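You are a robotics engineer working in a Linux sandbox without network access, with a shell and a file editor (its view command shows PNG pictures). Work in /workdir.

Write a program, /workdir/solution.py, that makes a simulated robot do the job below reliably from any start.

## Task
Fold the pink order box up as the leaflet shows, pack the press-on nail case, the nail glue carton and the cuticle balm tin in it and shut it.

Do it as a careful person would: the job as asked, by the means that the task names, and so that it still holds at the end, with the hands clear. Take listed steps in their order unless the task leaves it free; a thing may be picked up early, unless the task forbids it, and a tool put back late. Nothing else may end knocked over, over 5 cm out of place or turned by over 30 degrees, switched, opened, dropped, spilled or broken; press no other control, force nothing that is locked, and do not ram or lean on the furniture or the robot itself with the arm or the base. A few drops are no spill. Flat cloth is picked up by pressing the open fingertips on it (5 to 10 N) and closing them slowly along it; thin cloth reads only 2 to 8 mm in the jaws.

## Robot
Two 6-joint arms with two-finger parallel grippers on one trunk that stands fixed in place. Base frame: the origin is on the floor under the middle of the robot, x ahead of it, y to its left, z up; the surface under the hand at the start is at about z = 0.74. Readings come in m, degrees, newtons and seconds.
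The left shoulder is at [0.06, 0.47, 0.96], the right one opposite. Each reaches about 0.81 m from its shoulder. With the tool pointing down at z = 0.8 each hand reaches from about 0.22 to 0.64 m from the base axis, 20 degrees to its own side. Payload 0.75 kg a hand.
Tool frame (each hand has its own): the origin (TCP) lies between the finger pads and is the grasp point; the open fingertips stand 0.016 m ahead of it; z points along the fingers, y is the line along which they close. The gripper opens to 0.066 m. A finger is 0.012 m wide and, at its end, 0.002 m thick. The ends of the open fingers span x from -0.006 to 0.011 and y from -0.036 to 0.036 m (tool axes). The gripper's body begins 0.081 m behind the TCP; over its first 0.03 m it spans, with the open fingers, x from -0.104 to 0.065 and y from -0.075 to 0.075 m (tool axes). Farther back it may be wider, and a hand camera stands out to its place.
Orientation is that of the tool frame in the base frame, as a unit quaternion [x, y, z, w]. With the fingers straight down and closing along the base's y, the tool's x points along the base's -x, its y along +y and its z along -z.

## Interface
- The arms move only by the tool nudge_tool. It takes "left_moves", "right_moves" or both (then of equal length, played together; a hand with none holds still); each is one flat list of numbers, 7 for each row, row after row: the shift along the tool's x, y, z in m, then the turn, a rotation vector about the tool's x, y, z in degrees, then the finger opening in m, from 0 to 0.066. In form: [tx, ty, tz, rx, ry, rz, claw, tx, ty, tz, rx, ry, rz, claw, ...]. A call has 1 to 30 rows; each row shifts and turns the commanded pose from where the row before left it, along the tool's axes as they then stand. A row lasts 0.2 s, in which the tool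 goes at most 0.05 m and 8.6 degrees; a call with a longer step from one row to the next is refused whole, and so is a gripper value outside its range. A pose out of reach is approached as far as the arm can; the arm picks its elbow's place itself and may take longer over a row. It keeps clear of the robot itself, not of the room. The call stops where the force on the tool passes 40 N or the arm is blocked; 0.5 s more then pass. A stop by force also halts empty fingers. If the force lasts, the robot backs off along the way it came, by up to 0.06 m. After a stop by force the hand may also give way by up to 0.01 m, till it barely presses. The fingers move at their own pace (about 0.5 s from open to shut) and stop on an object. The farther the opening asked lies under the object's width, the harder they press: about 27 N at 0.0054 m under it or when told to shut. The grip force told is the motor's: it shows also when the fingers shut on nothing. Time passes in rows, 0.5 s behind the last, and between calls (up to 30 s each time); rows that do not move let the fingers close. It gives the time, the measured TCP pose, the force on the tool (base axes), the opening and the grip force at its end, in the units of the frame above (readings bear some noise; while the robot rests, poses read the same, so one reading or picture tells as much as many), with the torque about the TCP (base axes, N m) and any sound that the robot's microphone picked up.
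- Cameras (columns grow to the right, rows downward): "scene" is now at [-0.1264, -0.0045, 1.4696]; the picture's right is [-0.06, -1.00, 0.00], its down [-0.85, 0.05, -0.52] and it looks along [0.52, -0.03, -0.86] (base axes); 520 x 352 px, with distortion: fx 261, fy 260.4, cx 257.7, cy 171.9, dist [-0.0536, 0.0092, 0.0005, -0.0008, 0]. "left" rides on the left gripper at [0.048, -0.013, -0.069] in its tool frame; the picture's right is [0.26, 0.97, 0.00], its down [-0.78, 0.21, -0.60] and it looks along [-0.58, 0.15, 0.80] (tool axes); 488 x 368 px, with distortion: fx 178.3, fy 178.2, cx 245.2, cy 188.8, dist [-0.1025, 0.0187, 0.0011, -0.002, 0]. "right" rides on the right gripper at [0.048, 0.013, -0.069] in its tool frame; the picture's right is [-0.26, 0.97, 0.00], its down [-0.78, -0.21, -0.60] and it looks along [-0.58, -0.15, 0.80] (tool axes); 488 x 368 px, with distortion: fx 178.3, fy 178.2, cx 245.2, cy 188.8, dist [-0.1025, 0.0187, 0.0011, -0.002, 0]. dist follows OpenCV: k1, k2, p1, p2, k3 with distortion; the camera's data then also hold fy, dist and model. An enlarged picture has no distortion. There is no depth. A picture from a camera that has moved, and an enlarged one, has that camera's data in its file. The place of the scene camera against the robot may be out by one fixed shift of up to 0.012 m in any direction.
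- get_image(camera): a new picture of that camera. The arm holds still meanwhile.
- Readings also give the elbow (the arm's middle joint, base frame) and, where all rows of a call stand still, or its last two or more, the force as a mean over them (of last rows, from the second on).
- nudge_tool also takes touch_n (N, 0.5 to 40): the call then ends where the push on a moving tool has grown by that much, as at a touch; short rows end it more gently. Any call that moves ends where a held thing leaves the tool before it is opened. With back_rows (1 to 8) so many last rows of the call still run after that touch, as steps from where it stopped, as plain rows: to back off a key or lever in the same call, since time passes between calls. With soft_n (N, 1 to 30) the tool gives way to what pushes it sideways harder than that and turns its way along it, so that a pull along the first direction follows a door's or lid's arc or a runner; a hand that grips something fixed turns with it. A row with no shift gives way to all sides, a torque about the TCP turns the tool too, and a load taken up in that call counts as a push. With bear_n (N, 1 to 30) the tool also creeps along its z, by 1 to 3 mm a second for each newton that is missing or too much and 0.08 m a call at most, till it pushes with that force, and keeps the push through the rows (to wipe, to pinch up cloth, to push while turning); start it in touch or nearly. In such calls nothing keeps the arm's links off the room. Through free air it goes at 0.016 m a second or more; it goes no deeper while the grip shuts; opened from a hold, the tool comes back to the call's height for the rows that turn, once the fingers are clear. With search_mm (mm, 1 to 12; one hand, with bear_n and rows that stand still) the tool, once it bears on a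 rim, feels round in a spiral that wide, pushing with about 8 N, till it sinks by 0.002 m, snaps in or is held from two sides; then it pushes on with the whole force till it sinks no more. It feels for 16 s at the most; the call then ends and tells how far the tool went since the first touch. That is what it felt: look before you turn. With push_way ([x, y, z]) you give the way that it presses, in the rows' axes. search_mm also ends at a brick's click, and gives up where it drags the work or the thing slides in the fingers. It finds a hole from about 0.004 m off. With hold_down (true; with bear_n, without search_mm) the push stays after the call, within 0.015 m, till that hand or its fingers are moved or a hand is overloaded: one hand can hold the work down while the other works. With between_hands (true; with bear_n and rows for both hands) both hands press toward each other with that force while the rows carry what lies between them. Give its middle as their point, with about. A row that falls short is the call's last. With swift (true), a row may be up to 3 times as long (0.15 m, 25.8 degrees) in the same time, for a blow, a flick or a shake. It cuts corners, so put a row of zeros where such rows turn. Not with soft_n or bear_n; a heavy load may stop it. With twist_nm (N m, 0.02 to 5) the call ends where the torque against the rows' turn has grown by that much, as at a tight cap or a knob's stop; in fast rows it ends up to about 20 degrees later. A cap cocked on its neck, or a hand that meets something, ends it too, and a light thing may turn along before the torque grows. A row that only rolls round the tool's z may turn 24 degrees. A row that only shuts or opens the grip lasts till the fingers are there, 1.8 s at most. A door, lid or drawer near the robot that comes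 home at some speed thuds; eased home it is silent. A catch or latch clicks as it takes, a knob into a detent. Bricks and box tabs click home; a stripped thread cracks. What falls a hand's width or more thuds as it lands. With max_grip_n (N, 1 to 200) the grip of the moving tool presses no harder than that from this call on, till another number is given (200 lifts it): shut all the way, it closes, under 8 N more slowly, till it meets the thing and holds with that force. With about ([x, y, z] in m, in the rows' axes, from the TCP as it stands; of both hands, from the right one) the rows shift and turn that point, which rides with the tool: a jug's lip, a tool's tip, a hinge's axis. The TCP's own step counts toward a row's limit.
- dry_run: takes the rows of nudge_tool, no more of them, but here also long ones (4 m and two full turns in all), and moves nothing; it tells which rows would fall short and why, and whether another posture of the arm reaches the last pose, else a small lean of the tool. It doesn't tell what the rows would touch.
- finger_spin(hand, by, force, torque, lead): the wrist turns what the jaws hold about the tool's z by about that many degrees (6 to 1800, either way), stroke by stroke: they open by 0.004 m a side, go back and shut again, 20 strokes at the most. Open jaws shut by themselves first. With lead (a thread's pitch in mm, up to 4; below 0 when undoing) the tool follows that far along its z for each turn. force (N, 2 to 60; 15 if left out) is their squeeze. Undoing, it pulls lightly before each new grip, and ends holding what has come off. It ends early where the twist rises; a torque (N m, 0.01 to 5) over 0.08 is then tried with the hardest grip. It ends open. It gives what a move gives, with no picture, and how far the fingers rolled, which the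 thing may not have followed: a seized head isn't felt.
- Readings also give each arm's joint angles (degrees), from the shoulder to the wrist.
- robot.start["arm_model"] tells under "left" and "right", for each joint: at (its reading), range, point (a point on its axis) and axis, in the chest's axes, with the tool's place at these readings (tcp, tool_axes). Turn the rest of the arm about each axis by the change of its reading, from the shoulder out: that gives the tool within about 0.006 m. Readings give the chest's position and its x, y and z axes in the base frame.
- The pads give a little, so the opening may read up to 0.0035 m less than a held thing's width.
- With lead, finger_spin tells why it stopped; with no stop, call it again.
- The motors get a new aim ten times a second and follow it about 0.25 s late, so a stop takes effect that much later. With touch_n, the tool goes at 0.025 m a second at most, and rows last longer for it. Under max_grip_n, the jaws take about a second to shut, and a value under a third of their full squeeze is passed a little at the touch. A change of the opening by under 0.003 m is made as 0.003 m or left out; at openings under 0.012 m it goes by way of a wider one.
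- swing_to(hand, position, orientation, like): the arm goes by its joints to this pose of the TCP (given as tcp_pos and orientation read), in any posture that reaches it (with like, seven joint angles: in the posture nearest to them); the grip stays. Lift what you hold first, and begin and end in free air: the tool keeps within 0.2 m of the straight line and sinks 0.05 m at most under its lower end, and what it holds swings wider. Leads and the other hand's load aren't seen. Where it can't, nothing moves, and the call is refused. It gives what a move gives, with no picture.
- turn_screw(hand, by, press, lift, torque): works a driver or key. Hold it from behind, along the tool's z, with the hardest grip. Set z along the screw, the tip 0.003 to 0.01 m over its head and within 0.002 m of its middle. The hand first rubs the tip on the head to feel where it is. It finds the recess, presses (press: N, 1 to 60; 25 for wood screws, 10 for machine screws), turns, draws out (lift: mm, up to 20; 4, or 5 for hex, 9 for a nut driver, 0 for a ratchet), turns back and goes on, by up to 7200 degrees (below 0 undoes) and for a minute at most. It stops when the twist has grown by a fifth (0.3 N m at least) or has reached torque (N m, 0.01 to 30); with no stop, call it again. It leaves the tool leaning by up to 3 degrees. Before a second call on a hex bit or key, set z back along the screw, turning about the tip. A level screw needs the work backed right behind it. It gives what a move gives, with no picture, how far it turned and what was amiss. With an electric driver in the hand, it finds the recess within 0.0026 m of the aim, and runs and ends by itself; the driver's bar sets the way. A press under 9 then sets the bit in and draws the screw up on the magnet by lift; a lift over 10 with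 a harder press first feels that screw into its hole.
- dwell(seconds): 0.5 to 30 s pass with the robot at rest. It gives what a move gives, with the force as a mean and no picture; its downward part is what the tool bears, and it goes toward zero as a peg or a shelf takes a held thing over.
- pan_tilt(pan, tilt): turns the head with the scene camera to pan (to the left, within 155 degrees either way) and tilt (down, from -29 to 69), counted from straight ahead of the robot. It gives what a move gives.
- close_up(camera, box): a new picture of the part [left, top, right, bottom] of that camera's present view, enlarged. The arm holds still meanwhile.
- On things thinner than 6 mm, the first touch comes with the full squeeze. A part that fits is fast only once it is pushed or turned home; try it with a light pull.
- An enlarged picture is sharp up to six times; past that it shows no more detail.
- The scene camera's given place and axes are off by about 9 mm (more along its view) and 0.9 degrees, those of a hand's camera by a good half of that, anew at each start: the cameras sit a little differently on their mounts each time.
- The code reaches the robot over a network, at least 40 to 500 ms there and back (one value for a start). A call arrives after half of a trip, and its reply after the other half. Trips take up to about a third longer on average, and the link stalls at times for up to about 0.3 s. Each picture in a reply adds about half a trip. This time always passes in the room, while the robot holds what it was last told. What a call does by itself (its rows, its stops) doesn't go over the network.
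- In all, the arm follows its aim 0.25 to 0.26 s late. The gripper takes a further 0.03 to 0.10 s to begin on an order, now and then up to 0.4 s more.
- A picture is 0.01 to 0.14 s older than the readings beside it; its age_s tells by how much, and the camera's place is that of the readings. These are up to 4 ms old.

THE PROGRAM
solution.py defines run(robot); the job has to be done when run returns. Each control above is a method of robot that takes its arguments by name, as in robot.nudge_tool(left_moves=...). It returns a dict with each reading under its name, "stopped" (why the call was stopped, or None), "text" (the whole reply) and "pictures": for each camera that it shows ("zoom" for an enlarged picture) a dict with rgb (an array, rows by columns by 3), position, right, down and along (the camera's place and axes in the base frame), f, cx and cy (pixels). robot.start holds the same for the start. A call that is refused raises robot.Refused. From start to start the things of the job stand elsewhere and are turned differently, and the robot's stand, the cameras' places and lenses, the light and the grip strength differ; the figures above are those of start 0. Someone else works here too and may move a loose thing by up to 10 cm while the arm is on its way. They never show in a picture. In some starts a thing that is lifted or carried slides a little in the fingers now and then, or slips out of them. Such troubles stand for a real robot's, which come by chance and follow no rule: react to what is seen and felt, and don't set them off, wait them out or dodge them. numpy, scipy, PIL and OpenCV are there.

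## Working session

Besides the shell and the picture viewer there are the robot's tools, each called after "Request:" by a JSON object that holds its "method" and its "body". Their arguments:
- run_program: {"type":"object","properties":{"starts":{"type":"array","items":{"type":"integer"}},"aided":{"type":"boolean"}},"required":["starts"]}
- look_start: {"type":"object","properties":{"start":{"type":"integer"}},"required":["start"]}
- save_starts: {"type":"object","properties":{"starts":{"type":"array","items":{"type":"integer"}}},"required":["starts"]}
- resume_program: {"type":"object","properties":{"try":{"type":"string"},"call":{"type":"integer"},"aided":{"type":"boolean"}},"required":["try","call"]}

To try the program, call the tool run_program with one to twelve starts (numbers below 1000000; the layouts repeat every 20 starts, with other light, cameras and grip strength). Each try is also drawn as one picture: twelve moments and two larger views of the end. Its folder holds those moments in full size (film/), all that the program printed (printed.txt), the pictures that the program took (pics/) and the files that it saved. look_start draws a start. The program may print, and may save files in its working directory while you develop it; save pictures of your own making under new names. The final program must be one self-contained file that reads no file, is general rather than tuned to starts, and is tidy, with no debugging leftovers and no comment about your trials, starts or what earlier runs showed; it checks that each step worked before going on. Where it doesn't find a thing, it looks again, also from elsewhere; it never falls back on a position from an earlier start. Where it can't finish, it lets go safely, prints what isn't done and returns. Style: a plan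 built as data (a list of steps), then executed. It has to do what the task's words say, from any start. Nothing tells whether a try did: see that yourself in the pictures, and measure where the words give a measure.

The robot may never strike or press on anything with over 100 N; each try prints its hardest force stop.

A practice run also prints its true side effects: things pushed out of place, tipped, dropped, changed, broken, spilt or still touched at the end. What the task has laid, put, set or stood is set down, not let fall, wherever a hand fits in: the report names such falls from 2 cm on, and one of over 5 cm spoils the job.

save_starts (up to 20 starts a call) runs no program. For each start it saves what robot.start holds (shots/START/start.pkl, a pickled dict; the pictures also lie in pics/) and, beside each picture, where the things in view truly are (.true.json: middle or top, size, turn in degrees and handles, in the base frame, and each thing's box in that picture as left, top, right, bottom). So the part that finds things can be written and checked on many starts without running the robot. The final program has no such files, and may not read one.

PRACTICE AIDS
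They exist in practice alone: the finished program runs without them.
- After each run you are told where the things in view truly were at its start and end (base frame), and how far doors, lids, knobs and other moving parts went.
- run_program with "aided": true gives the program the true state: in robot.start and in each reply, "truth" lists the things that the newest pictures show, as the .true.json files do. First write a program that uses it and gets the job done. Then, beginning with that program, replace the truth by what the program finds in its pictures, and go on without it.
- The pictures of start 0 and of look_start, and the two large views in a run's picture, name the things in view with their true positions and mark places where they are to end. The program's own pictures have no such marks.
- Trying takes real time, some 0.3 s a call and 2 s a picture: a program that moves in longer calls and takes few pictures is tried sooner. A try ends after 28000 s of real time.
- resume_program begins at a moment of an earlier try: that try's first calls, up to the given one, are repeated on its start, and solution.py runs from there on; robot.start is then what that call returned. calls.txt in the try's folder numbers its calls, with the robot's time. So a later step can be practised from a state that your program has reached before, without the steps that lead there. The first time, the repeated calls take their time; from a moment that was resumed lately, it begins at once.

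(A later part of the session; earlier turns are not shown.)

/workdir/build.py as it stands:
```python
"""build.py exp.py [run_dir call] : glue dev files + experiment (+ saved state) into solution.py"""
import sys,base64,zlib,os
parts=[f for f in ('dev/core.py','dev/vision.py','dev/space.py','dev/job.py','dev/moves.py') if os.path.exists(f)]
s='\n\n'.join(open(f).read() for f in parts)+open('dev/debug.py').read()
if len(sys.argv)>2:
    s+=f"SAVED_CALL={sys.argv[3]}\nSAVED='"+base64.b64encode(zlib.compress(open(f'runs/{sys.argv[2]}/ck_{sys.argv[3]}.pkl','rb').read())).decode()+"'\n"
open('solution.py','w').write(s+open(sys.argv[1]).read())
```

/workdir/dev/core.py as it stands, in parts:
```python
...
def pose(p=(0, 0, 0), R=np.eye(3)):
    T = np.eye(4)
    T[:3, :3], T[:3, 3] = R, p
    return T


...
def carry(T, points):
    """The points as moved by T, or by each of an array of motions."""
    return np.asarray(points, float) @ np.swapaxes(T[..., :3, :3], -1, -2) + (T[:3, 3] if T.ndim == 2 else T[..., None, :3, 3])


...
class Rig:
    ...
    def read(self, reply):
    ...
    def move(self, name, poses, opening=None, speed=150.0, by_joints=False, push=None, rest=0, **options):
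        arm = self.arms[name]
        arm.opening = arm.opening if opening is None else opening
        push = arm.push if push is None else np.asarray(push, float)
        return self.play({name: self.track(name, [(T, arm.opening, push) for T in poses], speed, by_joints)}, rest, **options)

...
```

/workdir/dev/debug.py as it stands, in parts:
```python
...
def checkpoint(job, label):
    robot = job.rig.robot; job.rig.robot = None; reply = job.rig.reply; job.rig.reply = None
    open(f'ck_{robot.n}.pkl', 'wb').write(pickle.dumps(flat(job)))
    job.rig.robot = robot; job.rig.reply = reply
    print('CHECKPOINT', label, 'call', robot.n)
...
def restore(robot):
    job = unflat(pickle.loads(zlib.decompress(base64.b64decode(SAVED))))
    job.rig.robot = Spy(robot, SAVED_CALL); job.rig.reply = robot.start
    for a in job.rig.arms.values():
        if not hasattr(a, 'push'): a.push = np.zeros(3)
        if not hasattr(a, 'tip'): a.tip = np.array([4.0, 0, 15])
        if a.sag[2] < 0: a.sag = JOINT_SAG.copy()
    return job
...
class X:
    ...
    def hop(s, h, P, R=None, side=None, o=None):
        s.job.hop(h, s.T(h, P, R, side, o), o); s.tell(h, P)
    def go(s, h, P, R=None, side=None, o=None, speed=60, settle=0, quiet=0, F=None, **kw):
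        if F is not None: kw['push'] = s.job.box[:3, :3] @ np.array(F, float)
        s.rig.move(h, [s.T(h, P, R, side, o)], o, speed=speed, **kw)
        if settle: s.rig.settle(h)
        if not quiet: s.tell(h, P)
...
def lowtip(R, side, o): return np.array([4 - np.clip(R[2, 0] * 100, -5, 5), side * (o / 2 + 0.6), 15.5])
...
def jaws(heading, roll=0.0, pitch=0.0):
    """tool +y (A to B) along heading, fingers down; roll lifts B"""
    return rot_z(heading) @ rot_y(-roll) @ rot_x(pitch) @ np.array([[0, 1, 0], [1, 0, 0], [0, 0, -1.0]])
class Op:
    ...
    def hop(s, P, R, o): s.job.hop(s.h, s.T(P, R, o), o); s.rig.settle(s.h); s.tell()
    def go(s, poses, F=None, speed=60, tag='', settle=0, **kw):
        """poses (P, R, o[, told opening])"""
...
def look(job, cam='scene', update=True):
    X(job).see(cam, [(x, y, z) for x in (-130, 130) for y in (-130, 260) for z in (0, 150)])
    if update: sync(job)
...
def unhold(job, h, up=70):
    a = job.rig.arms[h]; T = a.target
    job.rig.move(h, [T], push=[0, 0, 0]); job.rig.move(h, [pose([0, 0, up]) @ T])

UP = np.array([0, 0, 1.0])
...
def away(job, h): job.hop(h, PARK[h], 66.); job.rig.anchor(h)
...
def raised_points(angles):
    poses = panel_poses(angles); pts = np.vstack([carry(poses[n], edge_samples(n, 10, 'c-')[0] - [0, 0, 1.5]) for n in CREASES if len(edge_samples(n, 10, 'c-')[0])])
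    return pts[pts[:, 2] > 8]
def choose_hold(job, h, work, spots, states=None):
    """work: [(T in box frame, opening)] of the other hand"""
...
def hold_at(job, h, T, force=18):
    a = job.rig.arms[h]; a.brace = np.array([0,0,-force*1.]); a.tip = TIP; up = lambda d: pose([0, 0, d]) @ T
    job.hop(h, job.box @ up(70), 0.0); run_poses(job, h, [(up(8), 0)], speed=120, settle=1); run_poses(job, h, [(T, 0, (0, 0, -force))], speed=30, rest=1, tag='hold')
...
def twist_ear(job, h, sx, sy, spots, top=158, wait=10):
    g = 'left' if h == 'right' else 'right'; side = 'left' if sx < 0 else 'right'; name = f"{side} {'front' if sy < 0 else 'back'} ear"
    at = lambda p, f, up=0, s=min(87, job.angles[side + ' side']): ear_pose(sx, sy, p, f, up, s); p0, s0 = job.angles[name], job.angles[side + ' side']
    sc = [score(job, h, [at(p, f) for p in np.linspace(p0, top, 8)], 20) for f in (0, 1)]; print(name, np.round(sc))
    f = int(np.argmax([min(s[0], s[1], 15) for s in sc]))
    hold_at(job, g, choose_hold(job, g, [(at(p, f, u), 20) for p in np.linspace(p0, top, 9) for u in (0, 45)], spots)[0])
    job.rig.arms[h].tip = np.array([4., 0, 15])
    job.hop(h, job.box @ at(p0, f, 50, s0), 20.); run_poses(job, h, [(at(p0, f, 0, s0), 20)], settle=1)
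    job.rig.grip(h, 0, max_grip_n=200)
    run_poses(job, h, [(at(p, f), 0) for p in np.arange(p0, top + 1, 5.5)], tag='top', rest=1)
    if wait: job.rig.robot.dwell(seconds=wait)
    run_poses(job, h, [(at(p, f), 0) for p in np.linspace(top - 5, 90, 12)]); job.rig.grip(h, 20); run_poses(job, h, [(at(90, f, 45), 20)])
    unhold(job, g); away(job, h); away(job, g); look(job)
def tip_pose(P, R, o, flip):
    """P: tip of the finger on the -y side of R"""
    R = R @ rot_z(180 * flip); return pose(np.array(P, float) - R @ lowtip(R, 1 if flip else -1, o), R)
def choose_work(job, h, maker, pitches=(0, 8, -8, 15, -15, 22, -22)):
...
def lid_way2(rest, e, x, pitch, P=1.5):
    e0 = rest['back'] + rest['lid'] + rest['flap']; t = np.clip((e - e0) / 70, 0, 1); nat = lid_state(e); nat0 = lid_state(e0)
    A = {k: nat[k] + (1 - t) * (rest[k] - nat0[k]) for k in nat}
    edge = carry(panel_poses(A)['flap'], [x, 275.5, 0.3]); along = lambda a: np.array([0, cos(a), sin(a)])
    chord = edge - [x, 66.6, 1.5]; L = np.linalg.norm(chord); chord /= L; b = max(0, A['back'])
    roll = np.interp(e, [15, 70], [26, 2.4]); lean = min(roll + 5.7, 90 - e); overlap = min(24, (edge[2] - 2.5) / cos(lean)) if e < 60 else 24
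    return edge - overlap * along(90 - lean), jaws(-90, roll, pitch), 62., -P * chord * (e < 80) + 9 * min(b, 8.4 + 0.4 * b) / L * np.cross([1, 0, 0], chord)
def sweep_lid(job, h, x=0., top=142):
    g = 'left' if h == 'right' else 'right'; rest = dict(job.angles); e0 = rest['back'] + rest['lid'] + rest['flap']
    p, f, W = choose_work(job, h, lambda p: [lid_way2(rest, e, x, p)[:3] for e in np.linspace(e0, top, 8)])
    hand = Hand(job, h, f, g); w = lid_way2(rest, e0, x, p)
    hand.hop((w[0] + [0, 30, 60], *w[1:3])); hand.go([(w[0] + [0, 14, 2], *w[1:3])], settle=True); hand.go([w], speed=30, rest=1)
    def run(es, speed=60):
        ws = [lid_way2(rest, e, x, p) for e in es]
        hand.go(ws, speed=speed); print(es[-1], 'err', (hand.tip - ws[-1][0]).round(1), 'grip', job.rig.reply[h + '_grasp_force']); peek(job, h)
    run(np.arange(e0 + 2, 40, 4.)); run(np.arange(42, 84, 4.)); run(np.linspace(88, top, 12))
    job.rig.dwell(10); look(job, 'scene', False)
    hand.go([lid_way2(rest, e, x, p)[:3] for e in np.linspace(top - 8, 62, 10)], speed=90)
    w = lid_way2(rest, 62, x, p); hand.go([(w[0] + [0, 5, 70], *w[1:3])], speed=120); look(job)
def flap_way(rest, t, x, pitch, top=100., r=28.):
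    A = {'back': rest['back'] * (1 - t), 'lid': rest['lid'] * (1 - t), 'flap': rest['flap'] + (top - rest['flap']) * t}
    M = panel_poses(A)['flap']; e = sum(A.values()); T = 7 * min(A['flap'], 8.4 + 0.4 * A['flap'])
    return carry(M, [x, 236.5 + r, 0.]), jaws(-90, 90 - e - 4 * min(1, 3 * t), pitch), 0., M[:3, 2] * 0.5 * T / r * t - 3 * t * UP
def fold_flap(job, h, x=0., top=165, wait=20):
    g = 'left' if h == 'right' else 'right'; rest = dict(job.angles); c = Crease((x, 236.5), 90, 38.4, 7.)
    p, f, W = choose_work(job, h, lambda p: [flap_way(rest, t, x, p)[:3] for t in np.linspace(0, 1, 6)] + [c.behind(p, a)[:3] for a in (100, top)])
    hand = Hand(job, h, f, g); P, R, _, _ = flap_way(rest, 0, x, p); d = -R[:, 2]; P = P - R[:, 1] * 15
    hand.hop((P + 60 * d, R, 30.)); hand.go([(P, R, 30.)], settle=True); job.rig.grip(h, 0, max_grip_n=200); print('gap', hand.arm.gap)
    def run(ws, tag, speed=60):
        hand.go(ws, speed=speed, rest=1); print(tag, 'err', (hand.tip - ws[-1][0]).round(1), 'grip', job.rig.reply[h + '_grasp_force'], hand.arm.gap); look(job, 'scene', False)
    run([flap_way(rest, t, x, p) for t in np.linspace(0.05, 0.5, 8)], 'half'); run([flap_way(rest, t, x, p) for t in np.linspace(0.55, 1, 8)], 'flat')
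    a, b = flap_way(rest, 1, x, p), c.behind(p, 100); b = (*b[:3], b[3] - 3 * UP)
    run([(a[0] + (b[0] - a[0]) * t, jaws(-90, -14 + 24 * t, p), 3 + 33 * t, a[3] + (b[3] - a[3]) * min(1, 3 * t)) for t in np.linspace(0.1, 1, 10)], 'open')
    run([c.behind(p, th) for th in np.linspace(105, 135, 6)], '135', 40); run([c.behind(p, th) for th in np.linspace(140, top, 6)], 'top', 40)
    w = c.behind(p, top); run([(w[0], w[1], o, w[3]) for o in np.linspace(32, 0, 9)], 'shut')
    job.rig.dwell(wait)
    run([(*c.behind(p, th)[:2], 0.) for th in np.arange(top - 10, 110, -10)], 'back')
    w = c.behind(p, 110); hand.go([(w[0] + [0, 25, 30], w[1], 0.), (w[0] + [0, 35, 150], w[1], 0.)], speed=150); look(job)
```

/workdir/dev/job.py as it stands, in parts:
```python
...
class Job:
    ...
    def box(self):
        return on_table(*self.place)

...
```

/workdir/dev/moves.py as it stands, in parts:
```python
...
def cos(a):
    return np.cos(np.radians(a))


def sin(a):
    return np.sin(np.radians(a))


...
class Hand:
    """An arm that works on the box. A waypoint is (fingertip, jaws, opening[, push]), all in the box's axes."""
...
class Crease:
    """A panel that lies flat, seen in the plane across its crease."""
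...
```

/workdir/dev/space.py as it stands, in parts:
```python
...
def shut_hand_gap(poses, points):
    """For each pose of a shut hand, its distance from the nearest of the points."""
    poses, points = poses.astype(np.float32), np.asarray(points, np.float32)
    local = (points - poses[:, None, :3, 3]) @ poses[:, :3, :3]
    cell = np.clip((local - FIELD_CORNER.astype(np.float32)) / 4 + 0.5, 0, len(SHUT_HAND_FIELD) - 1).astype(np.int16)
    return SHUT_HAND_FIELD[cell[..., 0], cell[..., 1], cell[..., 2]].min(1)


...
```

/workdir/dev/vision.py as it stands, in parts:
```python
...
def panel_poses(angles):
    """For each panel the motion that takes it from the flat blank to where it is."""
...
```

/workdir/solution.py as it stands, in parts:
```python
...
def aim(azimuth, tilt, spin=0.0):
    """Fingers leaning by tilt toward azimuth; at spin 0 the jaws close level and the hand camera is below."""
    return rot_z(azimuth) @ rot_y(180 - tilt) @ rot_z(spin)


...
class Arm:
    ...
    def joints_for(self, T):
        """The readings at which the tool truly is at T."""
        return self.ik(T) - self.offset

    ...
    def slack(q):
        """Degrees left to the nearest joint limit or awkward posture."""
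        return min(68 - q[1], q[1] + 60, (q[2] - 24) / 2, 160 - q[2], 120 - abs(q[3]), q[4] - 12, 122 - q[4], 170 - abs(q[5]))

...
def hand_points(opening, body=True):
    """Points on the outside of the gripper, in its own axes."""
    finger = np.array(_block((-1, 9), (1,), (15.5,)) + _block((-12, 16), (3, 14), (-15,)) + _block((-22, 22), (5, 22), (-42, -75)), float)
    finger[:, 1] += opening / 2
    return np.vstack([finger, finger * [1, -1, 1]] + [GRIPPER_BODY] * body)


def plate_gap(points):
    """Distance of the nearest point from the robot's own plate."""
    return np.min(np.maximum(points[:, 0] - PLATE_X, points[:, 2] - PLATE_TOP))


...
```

Request:
{"method": "resume_program", "body": {"try": "053_start5", "call": 507, "aided": true}}

```text
start 5: the program ran to its end; ended at 1283 s after 43 calls; force stops 0; side effects: order box is still touched; picture: runs/054_start5/film.png
truly, at the start (base frame, m): pink order box middle [0.327, -0.139, 0.741], turned -146.0 degrees; press-on nail case middle [0.509, -0.004, 0.756], turned -132.0 degrees; pink order box inside top [0.328, -0.14, 0.743], turned -146.0 degrees; nail glue carton middle [0.45, 0.05, 0.756], turned -132.0 degrees; cuticle balm tin middle [0.394, 0.1, 0.756], turned -132.0 degrees; pink order box left front ear middle [0.362, -0.003, 0.741], turned to -0.0 degrees (shut 90.0, open 0.0); order board middle [0.45, 0.05, 0.744], turned -132.0 degrees; pink order box back wall middle [0.378, -0.214, 0.741], turned to -0.0 degrees (shut 90.0, open 0.0); pink order box right side middle [0.24, -0.198, 0.741], turned to -0.0 degrees (shut 90.0, open 0.0); pink order box front wall middle [0.276, -0.064, 0.741], turned to -0.0 degrees (shut 90.0, open 0.0); pink order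 box inner wall middle [0.246, -0.02, 0.741], turned to 0.0 degrees (shut 90.0, open 0.0); pink order box left side middle [0.414, -0.08, 0.741], turned to -0.0 degrees (shut 90.0, open 0.0); pink order box wall top middle [0.261, -0.042, 0.741], turned to -0.0 degrees (shut 90.0, open 0.0); pink order box right back ear middle [0.29, -0.272, 0.741], turned to 0.0 degrees (shut 90.0, open 0.0); pink order box right front ear middle [0.188, -0.121, 0.741], turned to -0.0 degrees (shut 90.0, open 0.0); pink order box left back ear middle [0.464, -0.154, 0.741], turned to 0.0 degrees (shut 90.0, open 0.0)
truly, at the end (base frame, m): pink order box middle [0.321, -0.109, 0.741], turned -158.0 degrees; press-on nail case middle [0.509, -0.004, 0.756], turned -132.0 degrees; pink order box inside top [0.322, -0.111, 0.743], turned -158.0 degrees; nail glue carton middle [0.45, 0.05, 0.756], turned -132.0 degrees; cuticle balm tin middle [0.394, 0.1, 0.756], turned -132.0 degrees; pink order box inner wall middle [0.298, -0.054, 0.766], turned to 97.5 degrees (shut 90.0, open 0.0); pink order box front wall middle [0.296, -0.048, 0.765], turned to 89.4 degrees (shut 90.0, open 0.0); pink order box wall top middle [0.297, -0.051, 0.789], turned to 81.6 degrees (shut 90.0, open 0.0); pink order box left front ear middle [0.346, -0.031, 0.766], turned to 89.6 degrees (shut 90.0, open 0.0); pink order box left side middle [0.397, -0.078, 0.765], turned to 88.8 degrees (shut 90.0, open 0.0); pink order box left back ear middle [0.396, -0.146, 0.766], turned to 90.2 degrees (shut 90.0, open 0.0); pink order box right side middle [0.246, -0.14, 0.765], turned to 90.3 degrees (shut 90.0, open 0.0); pink order box right back ear middle [0.294, -0.189, 0.765], turned to 89.9 degrees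 (shut 90.0, open 0.0); pink order box back wall middle [0.355, -0.193, 0.743], turned to 4.7 degrees (shut 90.0, open 0.0); pink order box lid flap middle [0.413, -0.331, 0.787], turned to 62.3 degrees (shut 90.0, open 0.0); pink order box lid middle [0.387, -0.27, 0.757], turned to 6.2 degrees (shut 90.0, open 0.0)
truly, parts that move: pink order box left front ear turns from 90 (shut) to 0 (open) degrees: -0 at the start, -0 to 89.6 on the way, 89.6 at the end; pink order box back wall turns from 90 (shut) to 0 (open) degrees: -0 at the start, -0 to 44.5 on the way, 4.7 at the end; pink order box right side turns from 90 (shut) to 0 (open) degrees: -0 at the start, -0 to 90.3 on the way, 90.3 at the end; pink order box front wall turns from 90 (shut) to 0 (open) degrees: -0 at the start, -0 to 89.4 on the way, 89.4 at the end; pink order box inner wall turns from 90 (shut) to 0 (open) degrees: 0 at the start, 0 to 97.5 on the way, 97.5 at the end; pink order box left side turns from 90 (shut) to 0 (open) degrees: -0 at the start, -0 to 88.8 on the way, 88.8 at the end; pink order box wall top turns from 90 (shut) to 0 (open) degrees: -0 at the start, -0 to 81.6 on the way, 81.6 at the end; pink order box right back ear turns from 90 (shut) to 0 (open) degrees: 0 at the start, 0 to 89.9 on the way, 89.9 at the end
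right wing [[   0.   51.]
 [-100.   47.]]
   SEE 514 right box [0.321, -0.11, 0.741] -157.0 tilt 0; inner wall 97.5; front wall 89.4; wall top 81.6; left side 88.8; left back ear 90.2; right side 90.3; back wall 38.7; right back ear 89.9; lid flap -1.2; lid 27.6; left lid wing 88.9
gap 1.8
  90 err [ 1.  -0.9 -1.9] rot [-0.5 -0.8  1.1] F [6. 5. 1.] gap 1.8
   SEE 517 scene right lid wing 88.1; back wall 40.0; lid 32.9
  130 err [ 0.3 -2.1 -1.8] rot [-0.9 -0.5  0.8] F [7. 4. 0.] gap 2.1
   SEE 519 scene right lid wing 128.0; back wall 39.4; lid 34.1
  152 err [ 0.3 -1.2 -1.9] rot [-1.2 -0.2  2.4] F [6. 4. 2.] gap 2.1
   SEE 521 scene right lid wing 147.2; lid flap -15.2; lid 32.9
   SEE 523 right box [0.321, -0.109, 0.741] -158.0 tilt 0; right lid wing 148.2; lid 32.2; right front ear 89.6
   SEE 527 scene right lid wing 88.6; lid flap -4.6; lid 26.3
   moved [-0.1 -0.7] -0.3 now [ 314.5 -108.4 -157.9]
CHECKPOINT rw call 527
   work (0, 0) [ 25. 146.]
gap 1.8
half err [-0.2 -4.   0.4] grip 29.0 1.8
   SEE 535 scene back wall 9.4; lid flap 44.2; lid 28.7
flat err [-0.2 -0.2 -1.5] grip 28.9 1.8
   SEE 537 scene lid flap 104.2; lid -0.0
open err [  4.3 -25.8  -3.5] grip 0.7 36.3
   SEE 539 scene lid flap 143.5
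135 err [  6.8 -25.8  -6.8] grip 0.0 36.1
   SEE 541 scene back wall 1.3; lid flap 79.0; lid 6.8
top err [  8.8 -15.6  -7.7] grip 0.0 35.4
   SEE 543 scene back wall -0.0; lid -0.0
shut err [  8.6 -15.5  -7.6] grip 22.9 0.0
   SEE 545 scene 
back err [-1.5 -1.2 -0.6] grip 22.9 0.0
   SEE 548 scene lid flap 69.4; lid 5.0
   SEE 550 scene back wall 4.7; lid flap 62.3; lid 6.2
   moved [-0.1  0.5] -0.0 now [ 314.7 -108.8 -157.9]
CHECKPOINT flap call 550
```

```bash
cd /workdir
python3 - <<'EOF'
s=open('dev/debug.py').read()
s=s.replace("T = 7 * min(A['flap']","T = 2.5 * min(A['flap']").replace("Crease((x, 236.5), 90, 38.4, 7.)","Crease((x, 236.5), 90, 38.4, 2.5)").replace("M[:3, 2] * 0.5 * T / r * t - 3 * t * UP","M[:3, 2] * 0.5 * T / r * t - 2 * t * UP").replace("b = (*b[:3], b[3] - 3 * UP)","b = (*b[:3], b[3] - 1 * UP)")
s=s.replace("""    e0 = rest['back'] + rest['lid'] + rest['flap']; t = np.clip""","""    folded = rest['flap'] > 45; rest = dict(rest, flap=rest['flap'] * (not folded))
    e0 = rest['back'] + rest['lid'] + rest['flap']; t = np.clip""")
s=s.replace("""    edge = carry(panel_poses(A)['flap'], [x, 275.5, 0.3]); along = lambda a: np.array([0, cos(a), sin(a)])
    chord = edge - [x, 66.6, 1.5]; L = np.linalg.norm(chord); chord /= L; b = max""","""    edge = carry(panel_poses(A)['lid'], [x, 238.6, 0.]) if folded else carry(panel_poses(A)['flap'], [x, 275.5, 0.3]); along = lambda a: np.array([0, cos(a), sin(a)])
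    if folded: e -= A['flap']
    chord = edge - [x, 66.6, 1.5]; L = np.linalg.norm(chord); chord /= L; b = max""")
s=s.replace("rest = dict(job.angles); e0 = rest['back'] + rest['lid'] + rest['flap']\n","rest = dict(job.angles); e0 = rest['back'] + rest['lid'] + rest['flap'] * (rest['flap'] < 45)\n")
s+='''
def shut_way(e, x, pitch, r=100.):
    b = np.interp(e, [0, 133, 160, 180], [0, 75, 84, 89]); M = panel_poses({'back': b, 'lid': e - b})['lid']
    off = np.interp(e, [70, 112], [16, 1.5]); P = carry(M, [x, 113.7 + r, -off]); T = 9 * (8.4 + 0.4 * b) * np.interp(e, [70, 130], [0, 1])
    return P, jaws(-90, 0, pitch), 0., M[:3, 2] * T / 130
def shut(job, h, x=0.):
    g = 'left' if h == 'right' else 'right'; e0 = job.angles['back'] + job.angles['lid']
    p, f, W = choose_work(job, h, lambda p: [shut_way(e, x, p)[:3] for e in np.linspace(e0, 180, 8)])
    hand = Hand(job, h, f, g); w = shut_way(e0 - 5, x, p); hand.hop((w[0] + 70 * UP, *w[1:3])); hand.go([w[:3]], settle=True)
    def run(es, speed=60):
        ws = [shut_way(e, x, p) for e in es]
        hand.go(ws, speed=speed, rest=1); print(es[-1], 'err', (hand.tip - ws[-1][0]).round(1)); look(job, 'scene', False)
    run(np.arange(e0, 126, 5.))
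    a = job.rig.arms[g]; T = a.target; job.rig.move(g, [T], push=[0, 0, 0]); job.rig.move(g, [pose([0, 0, 55]) @ T, pose(job.box[:3, :3] @ [0, -80, 70]) @ T]); away(job, g); hand.holder = None
    run(np.arange(128, 141, 3.)); run(np.arange(143, 156, 3.)); run(np.arange(158, 168, 2.)); run(np.arange(170, 181, 2.)); checkpoint(job, 'down')
    w = shut_way(180, x, p)
    for F in (8, 14, 20):
        hand.go([(*w[:3], -F * UP)], rest=3); print(F, (hand.tip - w[0]).round(1)); look(job, 'scene', False)
    hand.go([w[:3]]); hand.go([shut_way(e, x, p)[:3] for e in (175, 170, 165)]); look(job)
'''
open('dev/debug.py','w').write(s)
EOF
cat > e.py <<'EOF'
def run(robot):
    job=restore(robot)
    fold_flap(job,'right')
    checkpoint(job,'flap')
    if job.angles['flap']<85: return
    sweep_lid(job,'right',top=138)
    checkpoint(job,'raised')
    shut(job,'right')
EOF
python3 build.py e.py 054_start5 527
```

```text
(no output)
```

Request:
{"method": "resume_program", "body": {"try": "054_start5", "call": 527, "aided": true}}

```text
start 5: the program ran to its end; ended at 1357 s after 65 calls; force stops 0; side effects: order box lid is still touched; picture: runs/055_start5/film.png
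truly, at the start (base frame, m): pink order box middle [0.327, -0.139, 0.741], turned -146.0 degrees; press-on nail case middle [0.509, -0.004, 0.756], turned -132.0 degrees; pink order box inside top [0.328, -0.14, 0.743], turned -146.0 degrees; nail glue carton middle [0.45, 0.05, 0.756], turned -132.0 degrees; cuticle balm tin middle [0.394, 0.1, 0.756], turned -132.0 degrees; pink order box left front ear middle [0.362, -0.003, 0.741], turned to -0.0 degrees (shut 90.0, open 0.0); order board middle [0.45, 0.05, 0.744], turned -132.0 degrees; pink order box back wall middle [0.378, -0.214, 0.741], turned to -0.0 degrees (shut 90.0, open 0.0); pink order box right side middle [0.24, -0.198, 0.741], turned to -0.0 degrees (shut 90.0, open 0.0); pink order box front wall middle [0.276, -0.064, 0.741], turned to -0.0 degrees (shut 90.0, open 0.0); pink order box inner wall middle [0.246, -0.02, 0.741], turned to 0.0 degrees (shut 90.0, open 0.0); pink order box left side middle [0.414, -0.08, 0.741], turned to -0.0 degrees (shut 90.0, open 0.0); pink order box wall top middle [0.261, -0.042, 0.741], turned to -0.0 degrees (shut 90.0, open 0.0); pink order box right back ear middle [0.29, -0.272, 0.741], turned to 0.0 degrees (shut 90.0, open 0.0); pink order box right front ear middle [0.188, -0.121, 0.741], turned to -0.0 degrees (shut 90.0, open 0.0); pink order box left back ear middle [0.464, -0.154, 0.741], turned to 0.0 degrees (shut 90.0, open 0.0)
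truly, at the end (base frame, m): pink order box middle [0.297, 0.022, 0.751], turned 139.0 degrees; press-on nail case middle [0.513, 0.0, 0.756], turned -133.0 degrees; nail glue carton middle [0.454, 0.054, 0.756], turned -133.0 degrees; cuticle balm tin middle [0.399, 0.105, 0.756], turned -133.0 degrees; pink order box left back ear middle [0.301, -0.059, 0.784], turned to 90.2 degrees (shut 90.0, open 0.0); pink order box back wall middle [0.254, -0.029, 0.785], turned to 80.5 degrees (shut 90.0, open 0.0); pink order box lid middle [0.272, -0.008, 0.863], turned to 27.9 degrees (shut 90.0, open 0.0); pink order box left side middle [0.362, -0.029, 0.775], turned to 88.8 degrees (shut 90.0, open 0.0); pink order box right back ear middle [0.217, 0.013, 0.784], turned to 90.3 degrees (shut 90.0, open 0.0); pink order box lid flap middle [0.302, 0.027, 0.911], turned to 84.6 degrees (shut 90.0, open 0.0); pink order box right lid wing middle [0.224, 0.056, 0.858], turned to 88.5 degrees (shut 90.0, open 0.0); pink order box wall top middle [0.343, 0.074, 0.789], turned to 81.6 degrees (shut 90.0, open 0.0); pink order box inner wall middle [0.338, 0.069, 0.767], turned to 97.4 degrees (shut 90.0, open 0.0); pink order box front wall middle [0.343, 0.074, 0.765], turned to 89.5 degrees (shut 90.0, open 0.0); pink order box right side middle [0.238, 0.077, 0.775], turned to 90.3 degrees (shut 90.0, open 0.0); order board middle [0.455, 0.055, 0.744], turned -133.0 degrees
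truly, parts that move: pink order box left front ear turns from 90 (shut) to 0 (open) degrees: -0 at the start, -0 to -0 on the way, -0 at the end; pink order box back wall turns from 90 (shut) to 0 (open) degrees: -0 at the start, -0 to 90.5 on the way, 80.5 at the end; pink order box right side turns from 90 (shut) to 0 (open) degrees: -0 at the start, -0 to 90.3 on the way, 90.3 at the end; pink order box front wall turns from 90 (shut) to 0 (open) degrees: -0 at the start, -0 to 89.5 on the way, 89.5 at the end; pink order box inner wall turns from 90 (shut) to 0 (open) degrees: 0 at the start, 0 to 97.5 on the way, 97.4 at the end; pink order box left side turns from 90 (shut) to 0 (open) degrees: -0 at the start, -0 to 88.8 on the way, 88.8 at the end; pink order box wall top turns from 90 (shut) to 0 (open) degrees: -0 at the start, -0 to 81.6 on the way, 81.6 at the end; pink order box right back ear turns from 90 (shut) to 0 (open) degrees: 0 at the start, 0 to 90.3 on the way, 90.3 at the end
   work (0, 0) [ 25. 146.]
gap 1.8
half err [-0.2 -2.9 -1.6] grip 28.7 2.1
   SEE 534 scene box [0.321, -0.109, 0.741] -158.0 tilt 0; lid flap 45.1; inner wall 97.5; front wall 89.4; wall top 81.6; left side 88.8; left back ear 90.2; right side 90.3; lid 28.5; right back ear 89.9; back wall 8.7; left lid wing 88.9
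flat err [ 0.1  0.4 -1.5] grip 28.9 1.8
   SEE 536 scene lid flap 103.7; lid -0.0; right lid wing 88.6
open err [ 1.5 -4.6 -3. ] grip 1.7 36.8
   SEE 538 scene lid flap 114.6; lid 0.7
135 err [ 1.7 -1.3 -4.4] grip 1.6 36.8
   SEE 540 scene lid flap 145.6; lid 0.0
top err [ 2.   1.4 -3.6] grip 0.9 36.6
   SEE 542 scene lid flap 172.0
shut err [ 2.4 -2.9 -3.1] grip 22.3 0.0
   SEE 544 scene 
back err [ 0.2  0.6 -1.8] grip 22.7 0.0
   SEE 547 scene lid flap 121.7
   SEE 549 scene lid flap 103.8; lid 6.6; back wall 5.6
   moved [-0.1 -0.1] 0.0 now [ 314.5 -108.3 -157.9]
CHECKPOINT flap call 549
   work (0, 0) [33. 96.]
38.2 err [ 1.  -4.2 -2.9] grip 0.4
   SEE 554 right lid 15.7
82.0 err [ 2.1 -5.3 -2.9] grip 0.1
   SEE 556 right lid 29.6; back wall 47.7
138.0 err [ 0.9  2.7 -0.2] grip 3.0
   SEE 558 right lid 40.7; back wall 82.9; left lid wing 87.6
   SEE 560 scene 
   SEE 563 scene lid 14.6; back wall 42.9
   moved [-0.2 -0.1] -0.0 now [ 314.7 -108.1 -157.9]
CHECKPOINT raised call 563
   work (0, 0) [33. 56.]
122.5 err [ 5.  -7.4 -2.9]
   SEE 571 scene box [0.321, -0.108, 0.741] -158.0 tilt 0; lid 39.5; back wall 83.5; left lid wing 86.6
140.0 err [  9.4 -13.1  -5.7]
   SEE 577 scene box [0.302, -0.025, 0.743] 161.0 tilt 1; lid flap 84.5; lid 35.7; back wall 74.6; left lid wing 85.8
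155.0 err [  9.  -10.1  -4.9]
   SEE 579 scene box [0.3, -0.02, 0.742] 158.0 tilt 0; lid 39.5; back wall 79.2
166.0 err [ 9.4 -8.8 -5.8]
   SEE 581 scene box [0.296, -0.008, 0.741] 152.0 tilt 0; lid 34.9; back wall 88.2
180.0 err [ 9.3 -8.1 -2.6]
   SEE 583 scene box [0.297, 0.025, 0.741] 137.0 tilt 0; lid 27.6; back wall 90.5
CHECKPOINT down call 583
8 [ 8.7 -8.5 -2.8]
   SEE 585 scene 
14 [ 8.9 -8.8 -3.1]
   SEE 587 scene 
20 [ 8.8 -8.9 -3.2]
   SEE 589 scene 
   SEE 592 scene box [0.297, 0.022, 0.751] 139.0 tilt 8; back wall 80.5
   moved [ -34.8 -132.7] -63.8 now [ 296.9   27.9 -221.7]
```

```bash
cd /workdir
ls runs/055_start5/pics | tail -30; cat mont.py
```

```text
630_zoom.json
630_zoom.png
636_right.json
636_right.png
638_right.json
638_right.png
640_right.json
640_right.png
642_zoom.json
642_zoom.png
645_zoom.json
645_zoom.png
653_zoom.json
653_zoom.png
659_zoom.json
659_zoom.png
661_zoom.json
661_zoom.png
663_zoom.json
663_zoom.png
665_zoom.json
665_zoom.png
667_zoom.json
667_zoom.png
669_zoom.json
669_zoom.png
671_zoom.json
671_zoom.png
674_zoom.json
674_zoom.png
import sys
from PIL import Image, ImageDraw
out=sys.argv[1]; cols=int(sys.argv[2]); fs=sys.argv[3:]
ims=[Image.open(f).convert('RGB') for f in fs]
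w=max(i.size[0] for i in ims); h=max(i.size[1] for i in ims)
rows=(len(ims)+cols-1)//cols
im=Image.new('RGB',(cols*w,rows*h))
for k,(i,f) in enumerate(zip(ims,fs)):
    im.paste(i,((k%cols)*w,(k//cols)*h)); ImageDraw.Draw(im).text(((k%cols)*w+3,(k//cols)*h+3),f.split('/')[-1][:-4],fill=(255,255,0))
im.save(out)
```

```bash
cd /workdir && P=runs/055_start5/pics; python3 mont.py v/a.png 3 $P/640_right.png $P/642_zoom.png $P/645_zoom.png $P/653_zoom.png $P/659_zoom.png $P/674_zoom.png
```

```text
(no output)
```

View /workdir/v/a.png

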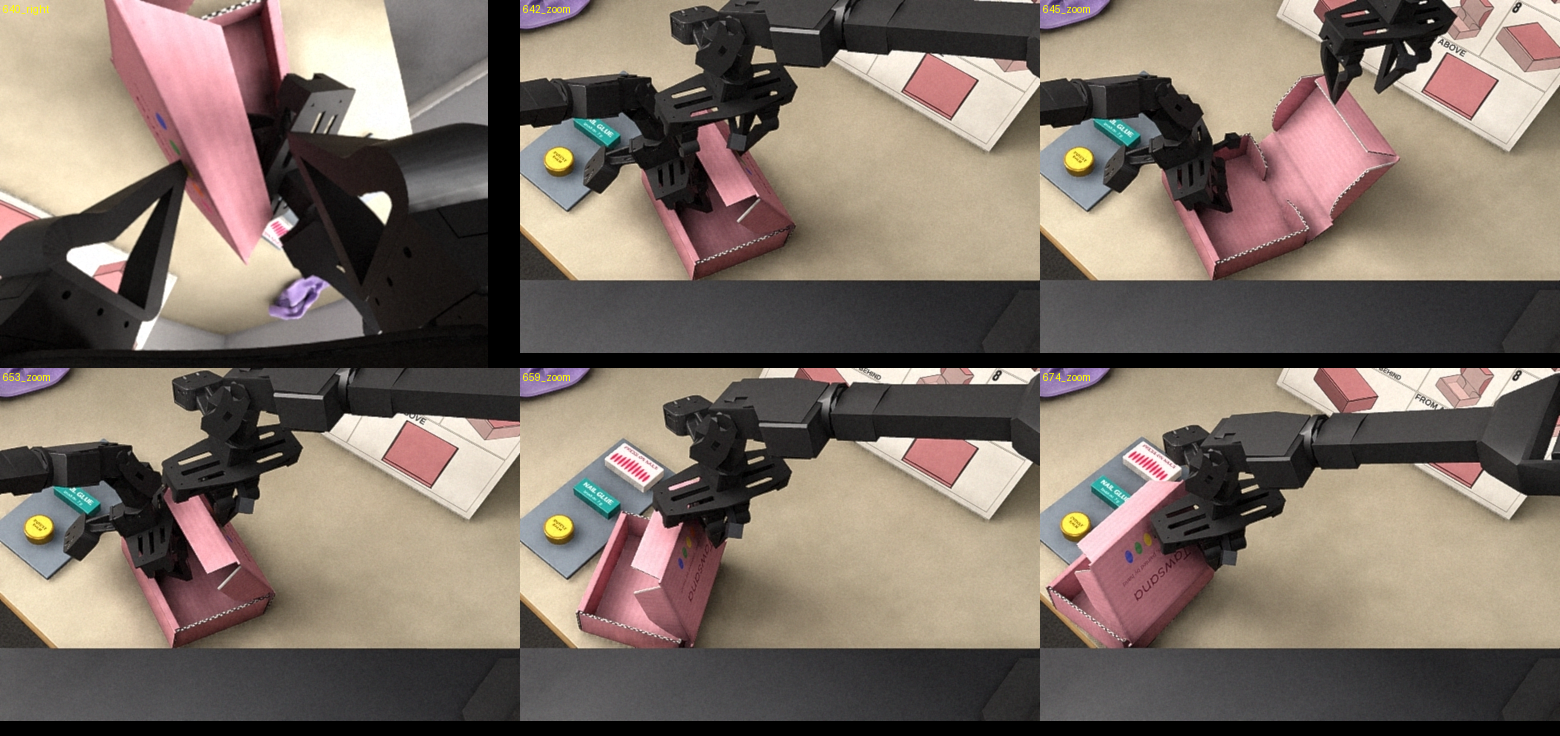

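```bash
cd /workdir && python3 - <<'EOF'
s=open('dev/debug.py').read()
s=s.replace("b = np.interp(e, [0, 133, 160, 180], [0, 75, 84, 89])","b = np.interp(e, [0, 130, 150, 165, 180], [0, 76, 84, 88, 90])")
s=s.replace("""    hand = Hand(job, h, f, g); w = shut_way(e0 - 5, x, p)""","""    unhold(job, g)
    hold_at(job, g, choose_hold(job, g, W[:5], [(x, y) for x in (-40, 0, 40) for y in (-30, -15, 0)], [{'back': 0.58 * e, 'lid': 0.42 * e} for e in np.arange(90, 136, 5)])[0], 12)
    hand = Hand(job, h, f, g); w = shut_way(e0 - 5, x, p)""")
s=s.replace("job.rig.move(g, [pose([0, 0, 55]) @ T, pose(job.box[:3, :3] @ [0, -80, 70]) @ T]); away(job, g)","job.rig.move(g, [T @ pose([0, 0, -110])]); look(job, 'scene', False); away(job, g)")
open('dev/debug.py','w').write(s)
EOF
cat > e.py <<'EOF'
def run(robot):
    job=restore(robot)
    shut(job,'right')
EOF
python3 build.py e.py 055_start5 563
```

```text
(no output)
```

Request:
{"method": "resume_program", "body": {"try": "055_start5", "call": 563, "aided": true}}

```text
start 5: the program ran to its end; ended at 1374 s after 39 calls; force stops 0; side effects: order box front is still touched; order box lid is still touched; picture: runs/056_start5/film.png
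truly, at the start (base frame, m): pink order box middle [0.327, -0.139, 0.741], turned -146.0 degrees; press-on nail case middle [0.509, -0.004, 0.756], turned -132.0 degrees; pink order box inside top [0.328, -0.14, 0.743], turned -146.0 degrees; nail glue carton middle [0.45, 0.05, 0.756], turned -132.0 degrees; cuticle balm tin middle [0.394, 0.1, 0.756], turned -132.0 degrees; pink order box left front ear middle [0.362, -0.003, 0.741], turned to -0.0 degrees (shut 90.0, open 0.0); order board middle [0.45, 0.05, 0.744], turned -132.0 degrees; pink order box back wall middle [0.378, -0.214, 0.741], turned to -0.0 degrees (shut 90.0, open 0.0); pink order box right side middle [0.24, -0.198, 0.741], turned to -0.0 degrees (shut 90.0, open 0.0); pink order box front wall middle [0.276, -0.064, 0.741], turned to -0.0 degrees (shut 90.0, open 0.0); pink order box inner wall middle [0.246, -0.02, 0.741], turned to 0.0 degrees (shut 90.0, open 0.0); pink order box left side middle [0.414, -0.08, 0.741], turned to -0.0 degrees (shut 90.0, open 0.0); pink order box wall top middle [0.261, -0.042, 0.741], turned to -0.0 degrees (shut 90.0, open 0.0); pink order box right back ear middle [0.29, -0.272, 0.741], turned to 0.0 degrees (shut 90.0, open 0.0); pink order box right front ear middle [0.188, -0.121, 0.741], turned to -0.0 degrees (shut 90.0, open 0.0); pink order box left back ear middle [0.464, -0.154, 0.741], turned to 0.0 degrees (shut 90.0, open 0.0)
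truly, at the end (base frame, m): pink order box middle [0.284, -0.014, 0.759], turned -151.0 degrees; press-on nail case middle [0.509, -0.003, 0.756], turned -133.0 degrees; pink order box inside top [0.285, -0.015, 0.761], turned -151.0 degrees; nail glue carton middle [0.451, 0.051, 0.756], turned -133.0 degrees; cuticle balm tin middle [0.395, 0.101, 0.756], turned -132.0 degrees; pink order box back wall middle [0.313, -0.068, 0.801], turned to 82.1 degrees (shut 90.0, open 0.0); pink order box right back ear middle [0.262, -0.088, 0.799], turned to 90.0 degrees (shut 90.0, open 0.0); pink order box lid middle [0.294, -0.032, 0.873], turned to 29.8 degrees (shut 90.0, open 0.0); pink order box left back ear middle [0.359, -0.035, 0.799], turned to 90.1 degrees (shut 90.0, open 0.0); pink order box right lid wing middle [0.219, -0.055, 0.865], turned to 88.6 degrees (shut 90.0, open 0.0); pink order box left lid wing middle [0.355, 0.019, 0.865], turned to 87.1 degrees (shut 90.0, open 0.0); pink order box right side middle [0.21, -0.047, 0.782], turned to 90.3 degrees (shut 90.0, open 0.0); pink order box left side middle [0.353, 0.031, 0.782], turned to 89.8 degrees (shut 90.0, open 0.0); pink order box lid flap middle [0.27, 0.012, 0.907], turned to 101.4 degrees (shut 90.0, open 0.0); pink order box inner wall middle [0.254, 0.042, 0.766], turned to 84.1 degrees (shut 90.0, open 0.0); pink order box wall top middle [0.249, 0.051, 0.787], turned to 95.0 degrees (shut 90.0, open 0.0)
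truly, parts that move: pink order box left front ear turns from 90 (shut) to 0 (open) degrees: -0 at the start, -0 to -0 on the way, -0 at the end; pink order box back wall turns from 90 (shut) to 0 (open) degrees: -0 at the start, -0 to 90.5 on the way, 82.1 at the end; pink order box right side turns from 90 (shut) to 0 (open) degrees: -0 at the start, -0 to 90.3 on the way, 90.3 at the end; pink order box front wall turns from 90 (shut) to 0 (open) degrees: -0 at the start, -0 to 89.5 on the way, 89.4 at the end; pink order box inner wall turns from 90 (shut) to 0 (open) degrees: 0 at the start, 0 to 97.5 on the way, 84.1 at the end; pink order box left side turns from 90 (shut) to 0 (open) degrees: -0 at the start, -0 to 89.8 on the way, 89.8 at the end; pink order box wall top turns from 90 (shut) to 0 (open) degrees: -0 at the start, -0 to 95 on the way, 95 at the end; pink order box right back ear turns from 90 (shut) to 0 (open) degrees: 0 at the start, 0 to 90 on the way, 90 at the end
   work (0, 0) [33. 55.]
   hold ((-40, -30), 60, 25, 300) slack,other,walls,plate,low [ 14.  19.  -3. 101.  54.]
  hold err [-2.5  4.5 12.3] rot [ 1.3  0.5 -0.1] F [ 1. -7. 31.] gap 0.0
122.5 err [ 2.7 -1.8 -0.5]
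   SEE 580 scene box [0.32, -0.107, 0.752] -157.0 tilt 10; lid 28.1; left side 89.8; lid flap 103.2; inner wall 84.1; front wall 89.4; wall top 95.0; right lid wing 88.6; left lid wing 87.1; left back ear 90.1; back wall 84.1; right front ear 89.6
   SEE 583 scene box [0.277, -0.013, 0.742] -156.0 tilt 0; lid 20.1; lid flap 101.4; back wall 59.0; right back ear 89.9
140.0 err [ 2.3 -3.8 -1.2]
   SEE 587 scene box [0.278, -0.013, 0.742] -156.0 tilt 0; lid 26.0; back wall 68.6; right side 90.3
155.0 err [ 2.6 -1.4 -1.7]
   SEE 589 scene lid 27.9; back wall 74.6
166.0 err [ 2.1 -1.1 -0.3]
   SEE 591 scene lid 32.6; back wall 77.1
180.0 err [ 1.1  0.  -1.3]
   SEE 593 scene box [0.278, -0.012, 0.742] -156.0 tilt 0; lid 40.7; back wall 88.7
CHECKPOINT down call 593
8 [ 2.9  2.1 -7.7]
   SEE 595 scene back wall 90.5
14 [  4.7   4.9 -13.6]
   SEE 597 scene lid 41.8
20 [  7.2   7.4 -19.3]
   SEE 599 scene lid 43.8
   SEE 602 scene box [0.284, -0.014, 0.759] -151.0 tilt 16; lid 29.8; back wall 82.1
   moved [  -0.8 -115.7] 6.1 now [ 271.8   -0.7 -151.8]
```

```bash
cd /workdir
python3 - <<'EOF'
s=open('dev/debug.py').read()
i=s.index('def shut_way'); s=s[:i]
s+='''
def shut_way(e, x, pitch, r=100.):
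    b = np.interp(e, [0, 130, 150, 165, 180], [0, 76, 84, 88, 90]); M = panel_poses({'back': b, 'lid': e - b})['lid']; roll = np.interp(e, [120, 170], [0, 22])
    off = np.interp(e, [60, 112], [20, 2.5]); P = carry(M, [x, 113.7 + r, -off]); T = 9 * (8.4 + 0.4 * b) * np.interp(e, [60, 140], [0, 1])
    return P, jaws(-90, roll, pitch), 0., M[:3, 2] * T / 140
def top_hold(job, h, work, states):
    a = job.rig.arms[h]; V = [(x, az, t, sp) for x in (-50, -25, 0, 25, 50) for t in (25, 32, 38, 45) for az in range(30, 151, 15) for sp in range(0, 360, 15)]
    Ts = np.array([pose(np.r_[x, -65.5, 49.] - R @ lowtip(R, 0, 0), R) for x, az, t, sp in V for R in [aim(az, t, sp)]])
    W = job.box @ Ts; slack = a.slack(a.joints_for(W))
    other = shut_hand_gap(Ts, np.vstack([carry(T, hand_points(o, 30)) for T, o in work]))
    pts = np.vstack([raised_points(dict(job.angles, **s)) for s in states]); walls = shut_hand_gap(Ts, pts[(pts[:, 1] > -57.5) & (pts[:, 2] > 52)])
    plate = plate_gap(carry(W, hand_points(0))); across = np.abs(Ts[:, 1, 0]) / np.hypot(Ts[:, 0, 0], Ts[:, 1, 0])
    m = np.stack([2 * slack, other - 5, walls * 1.5, plate - 5], 1); v = np.minimum(m.min(1), 15) + 0.05 * np.minimum(m, 40).sum(1) - 0.1 * np.array([x[2] for x in V]) - 99 * (across < 0.7)
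    k = v.argmax(); print('   top hold', V[k], 'slack,other,walls,plate', np.array([slack[k], other[k], walls[k], plate[k]]).round()); return Ts[k]
def shut_plan(job, h, x):
    g = 'left' if h == 'right' else 'right'; e0 = job.angles['back'] + job.angles['lid']
    p, f, W = choose_work(job, h, lambda p: [shut_way(e, x, p)[:3] for e in np.linspace(e0, 180, 10)])
    return p, f, top_hold(job, g, W, [{'back': b, 'lid': e - b} for e in np.arange(120, 181, 4) for b in [np.interp(e, [0, 130, 150, 165, 180], [0, 76, 84, 88, 90])]])
def shut(job, h, x=0.):
    g = 'left' if h == 'right' else 'right'; e0 = job.angles['back'] + job.angles['lid']; p, f, H = shut_plan(job, h, x)
    a = job.rig.arms[g]; job.rig.move(g, [a.target], push=[0, 0, 0]); job.rig.move(g, [pose([0, 0, 110]) @ a.target])
    hold_at(job, g, H, 10); look(job)
    hand = Hand(job, h, f, g); w = shut_way(e0 - 5, x, p); hand.hop((w[0] + 70 * UP, *w[1:3])); hand.go([w[:3]], settle=True)
    def run(es, speed=60):
        ws = [shut_way(e, x, p) for e in es]
        hand.go(ws, speed=speed, rest=1); print(es[-1], 'err', (hand.tip - ws[-1][0]).round(1)); look(job, 'scene', False)
    run(np.arange(e0, 96, 5.)); run(np.arange(100, 126, 5.))
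    run(np.arange(128, 141, 3.)); run(np.arange(143, 156, 3.)); run(np.arange(158, 168, 2.)); run(np.arange(170, 181, 2.)); checkpoint(job, 'down')
    w = shut_way(180, x, p)
    for F in (8, 14, 20):
        hand.go([(*w[:3], -F * UP)], rest=3); print(F, (hand.tip - w[0]).round(1)); look(job, 'scene', False)
    hand.go([w[:3]]); hand.go([shut_way(e, x, p)[:3] for e in (175, 170, 165)]); look(job)
'''
open('dev/debug.py','w').write(s)
EOF
python3 build.py e.py 055_start5 563; cat > t.py <<'EOF'
exec(open('solution.py').read().split('def run(robot)')[0])
class R: 
    start=None; Refused=Exception
job=restore(R); print(job.place); shut_plan(job,'right',0.)
EOF
python3 t.py
```

```text
[ 314.69 -108.14 -157.88]
   work (0, 0) [28. 68.]
   top hold (0, 75, 45, 315) slack,other,walls,plate [ 4. 12.  4. 42.]
```

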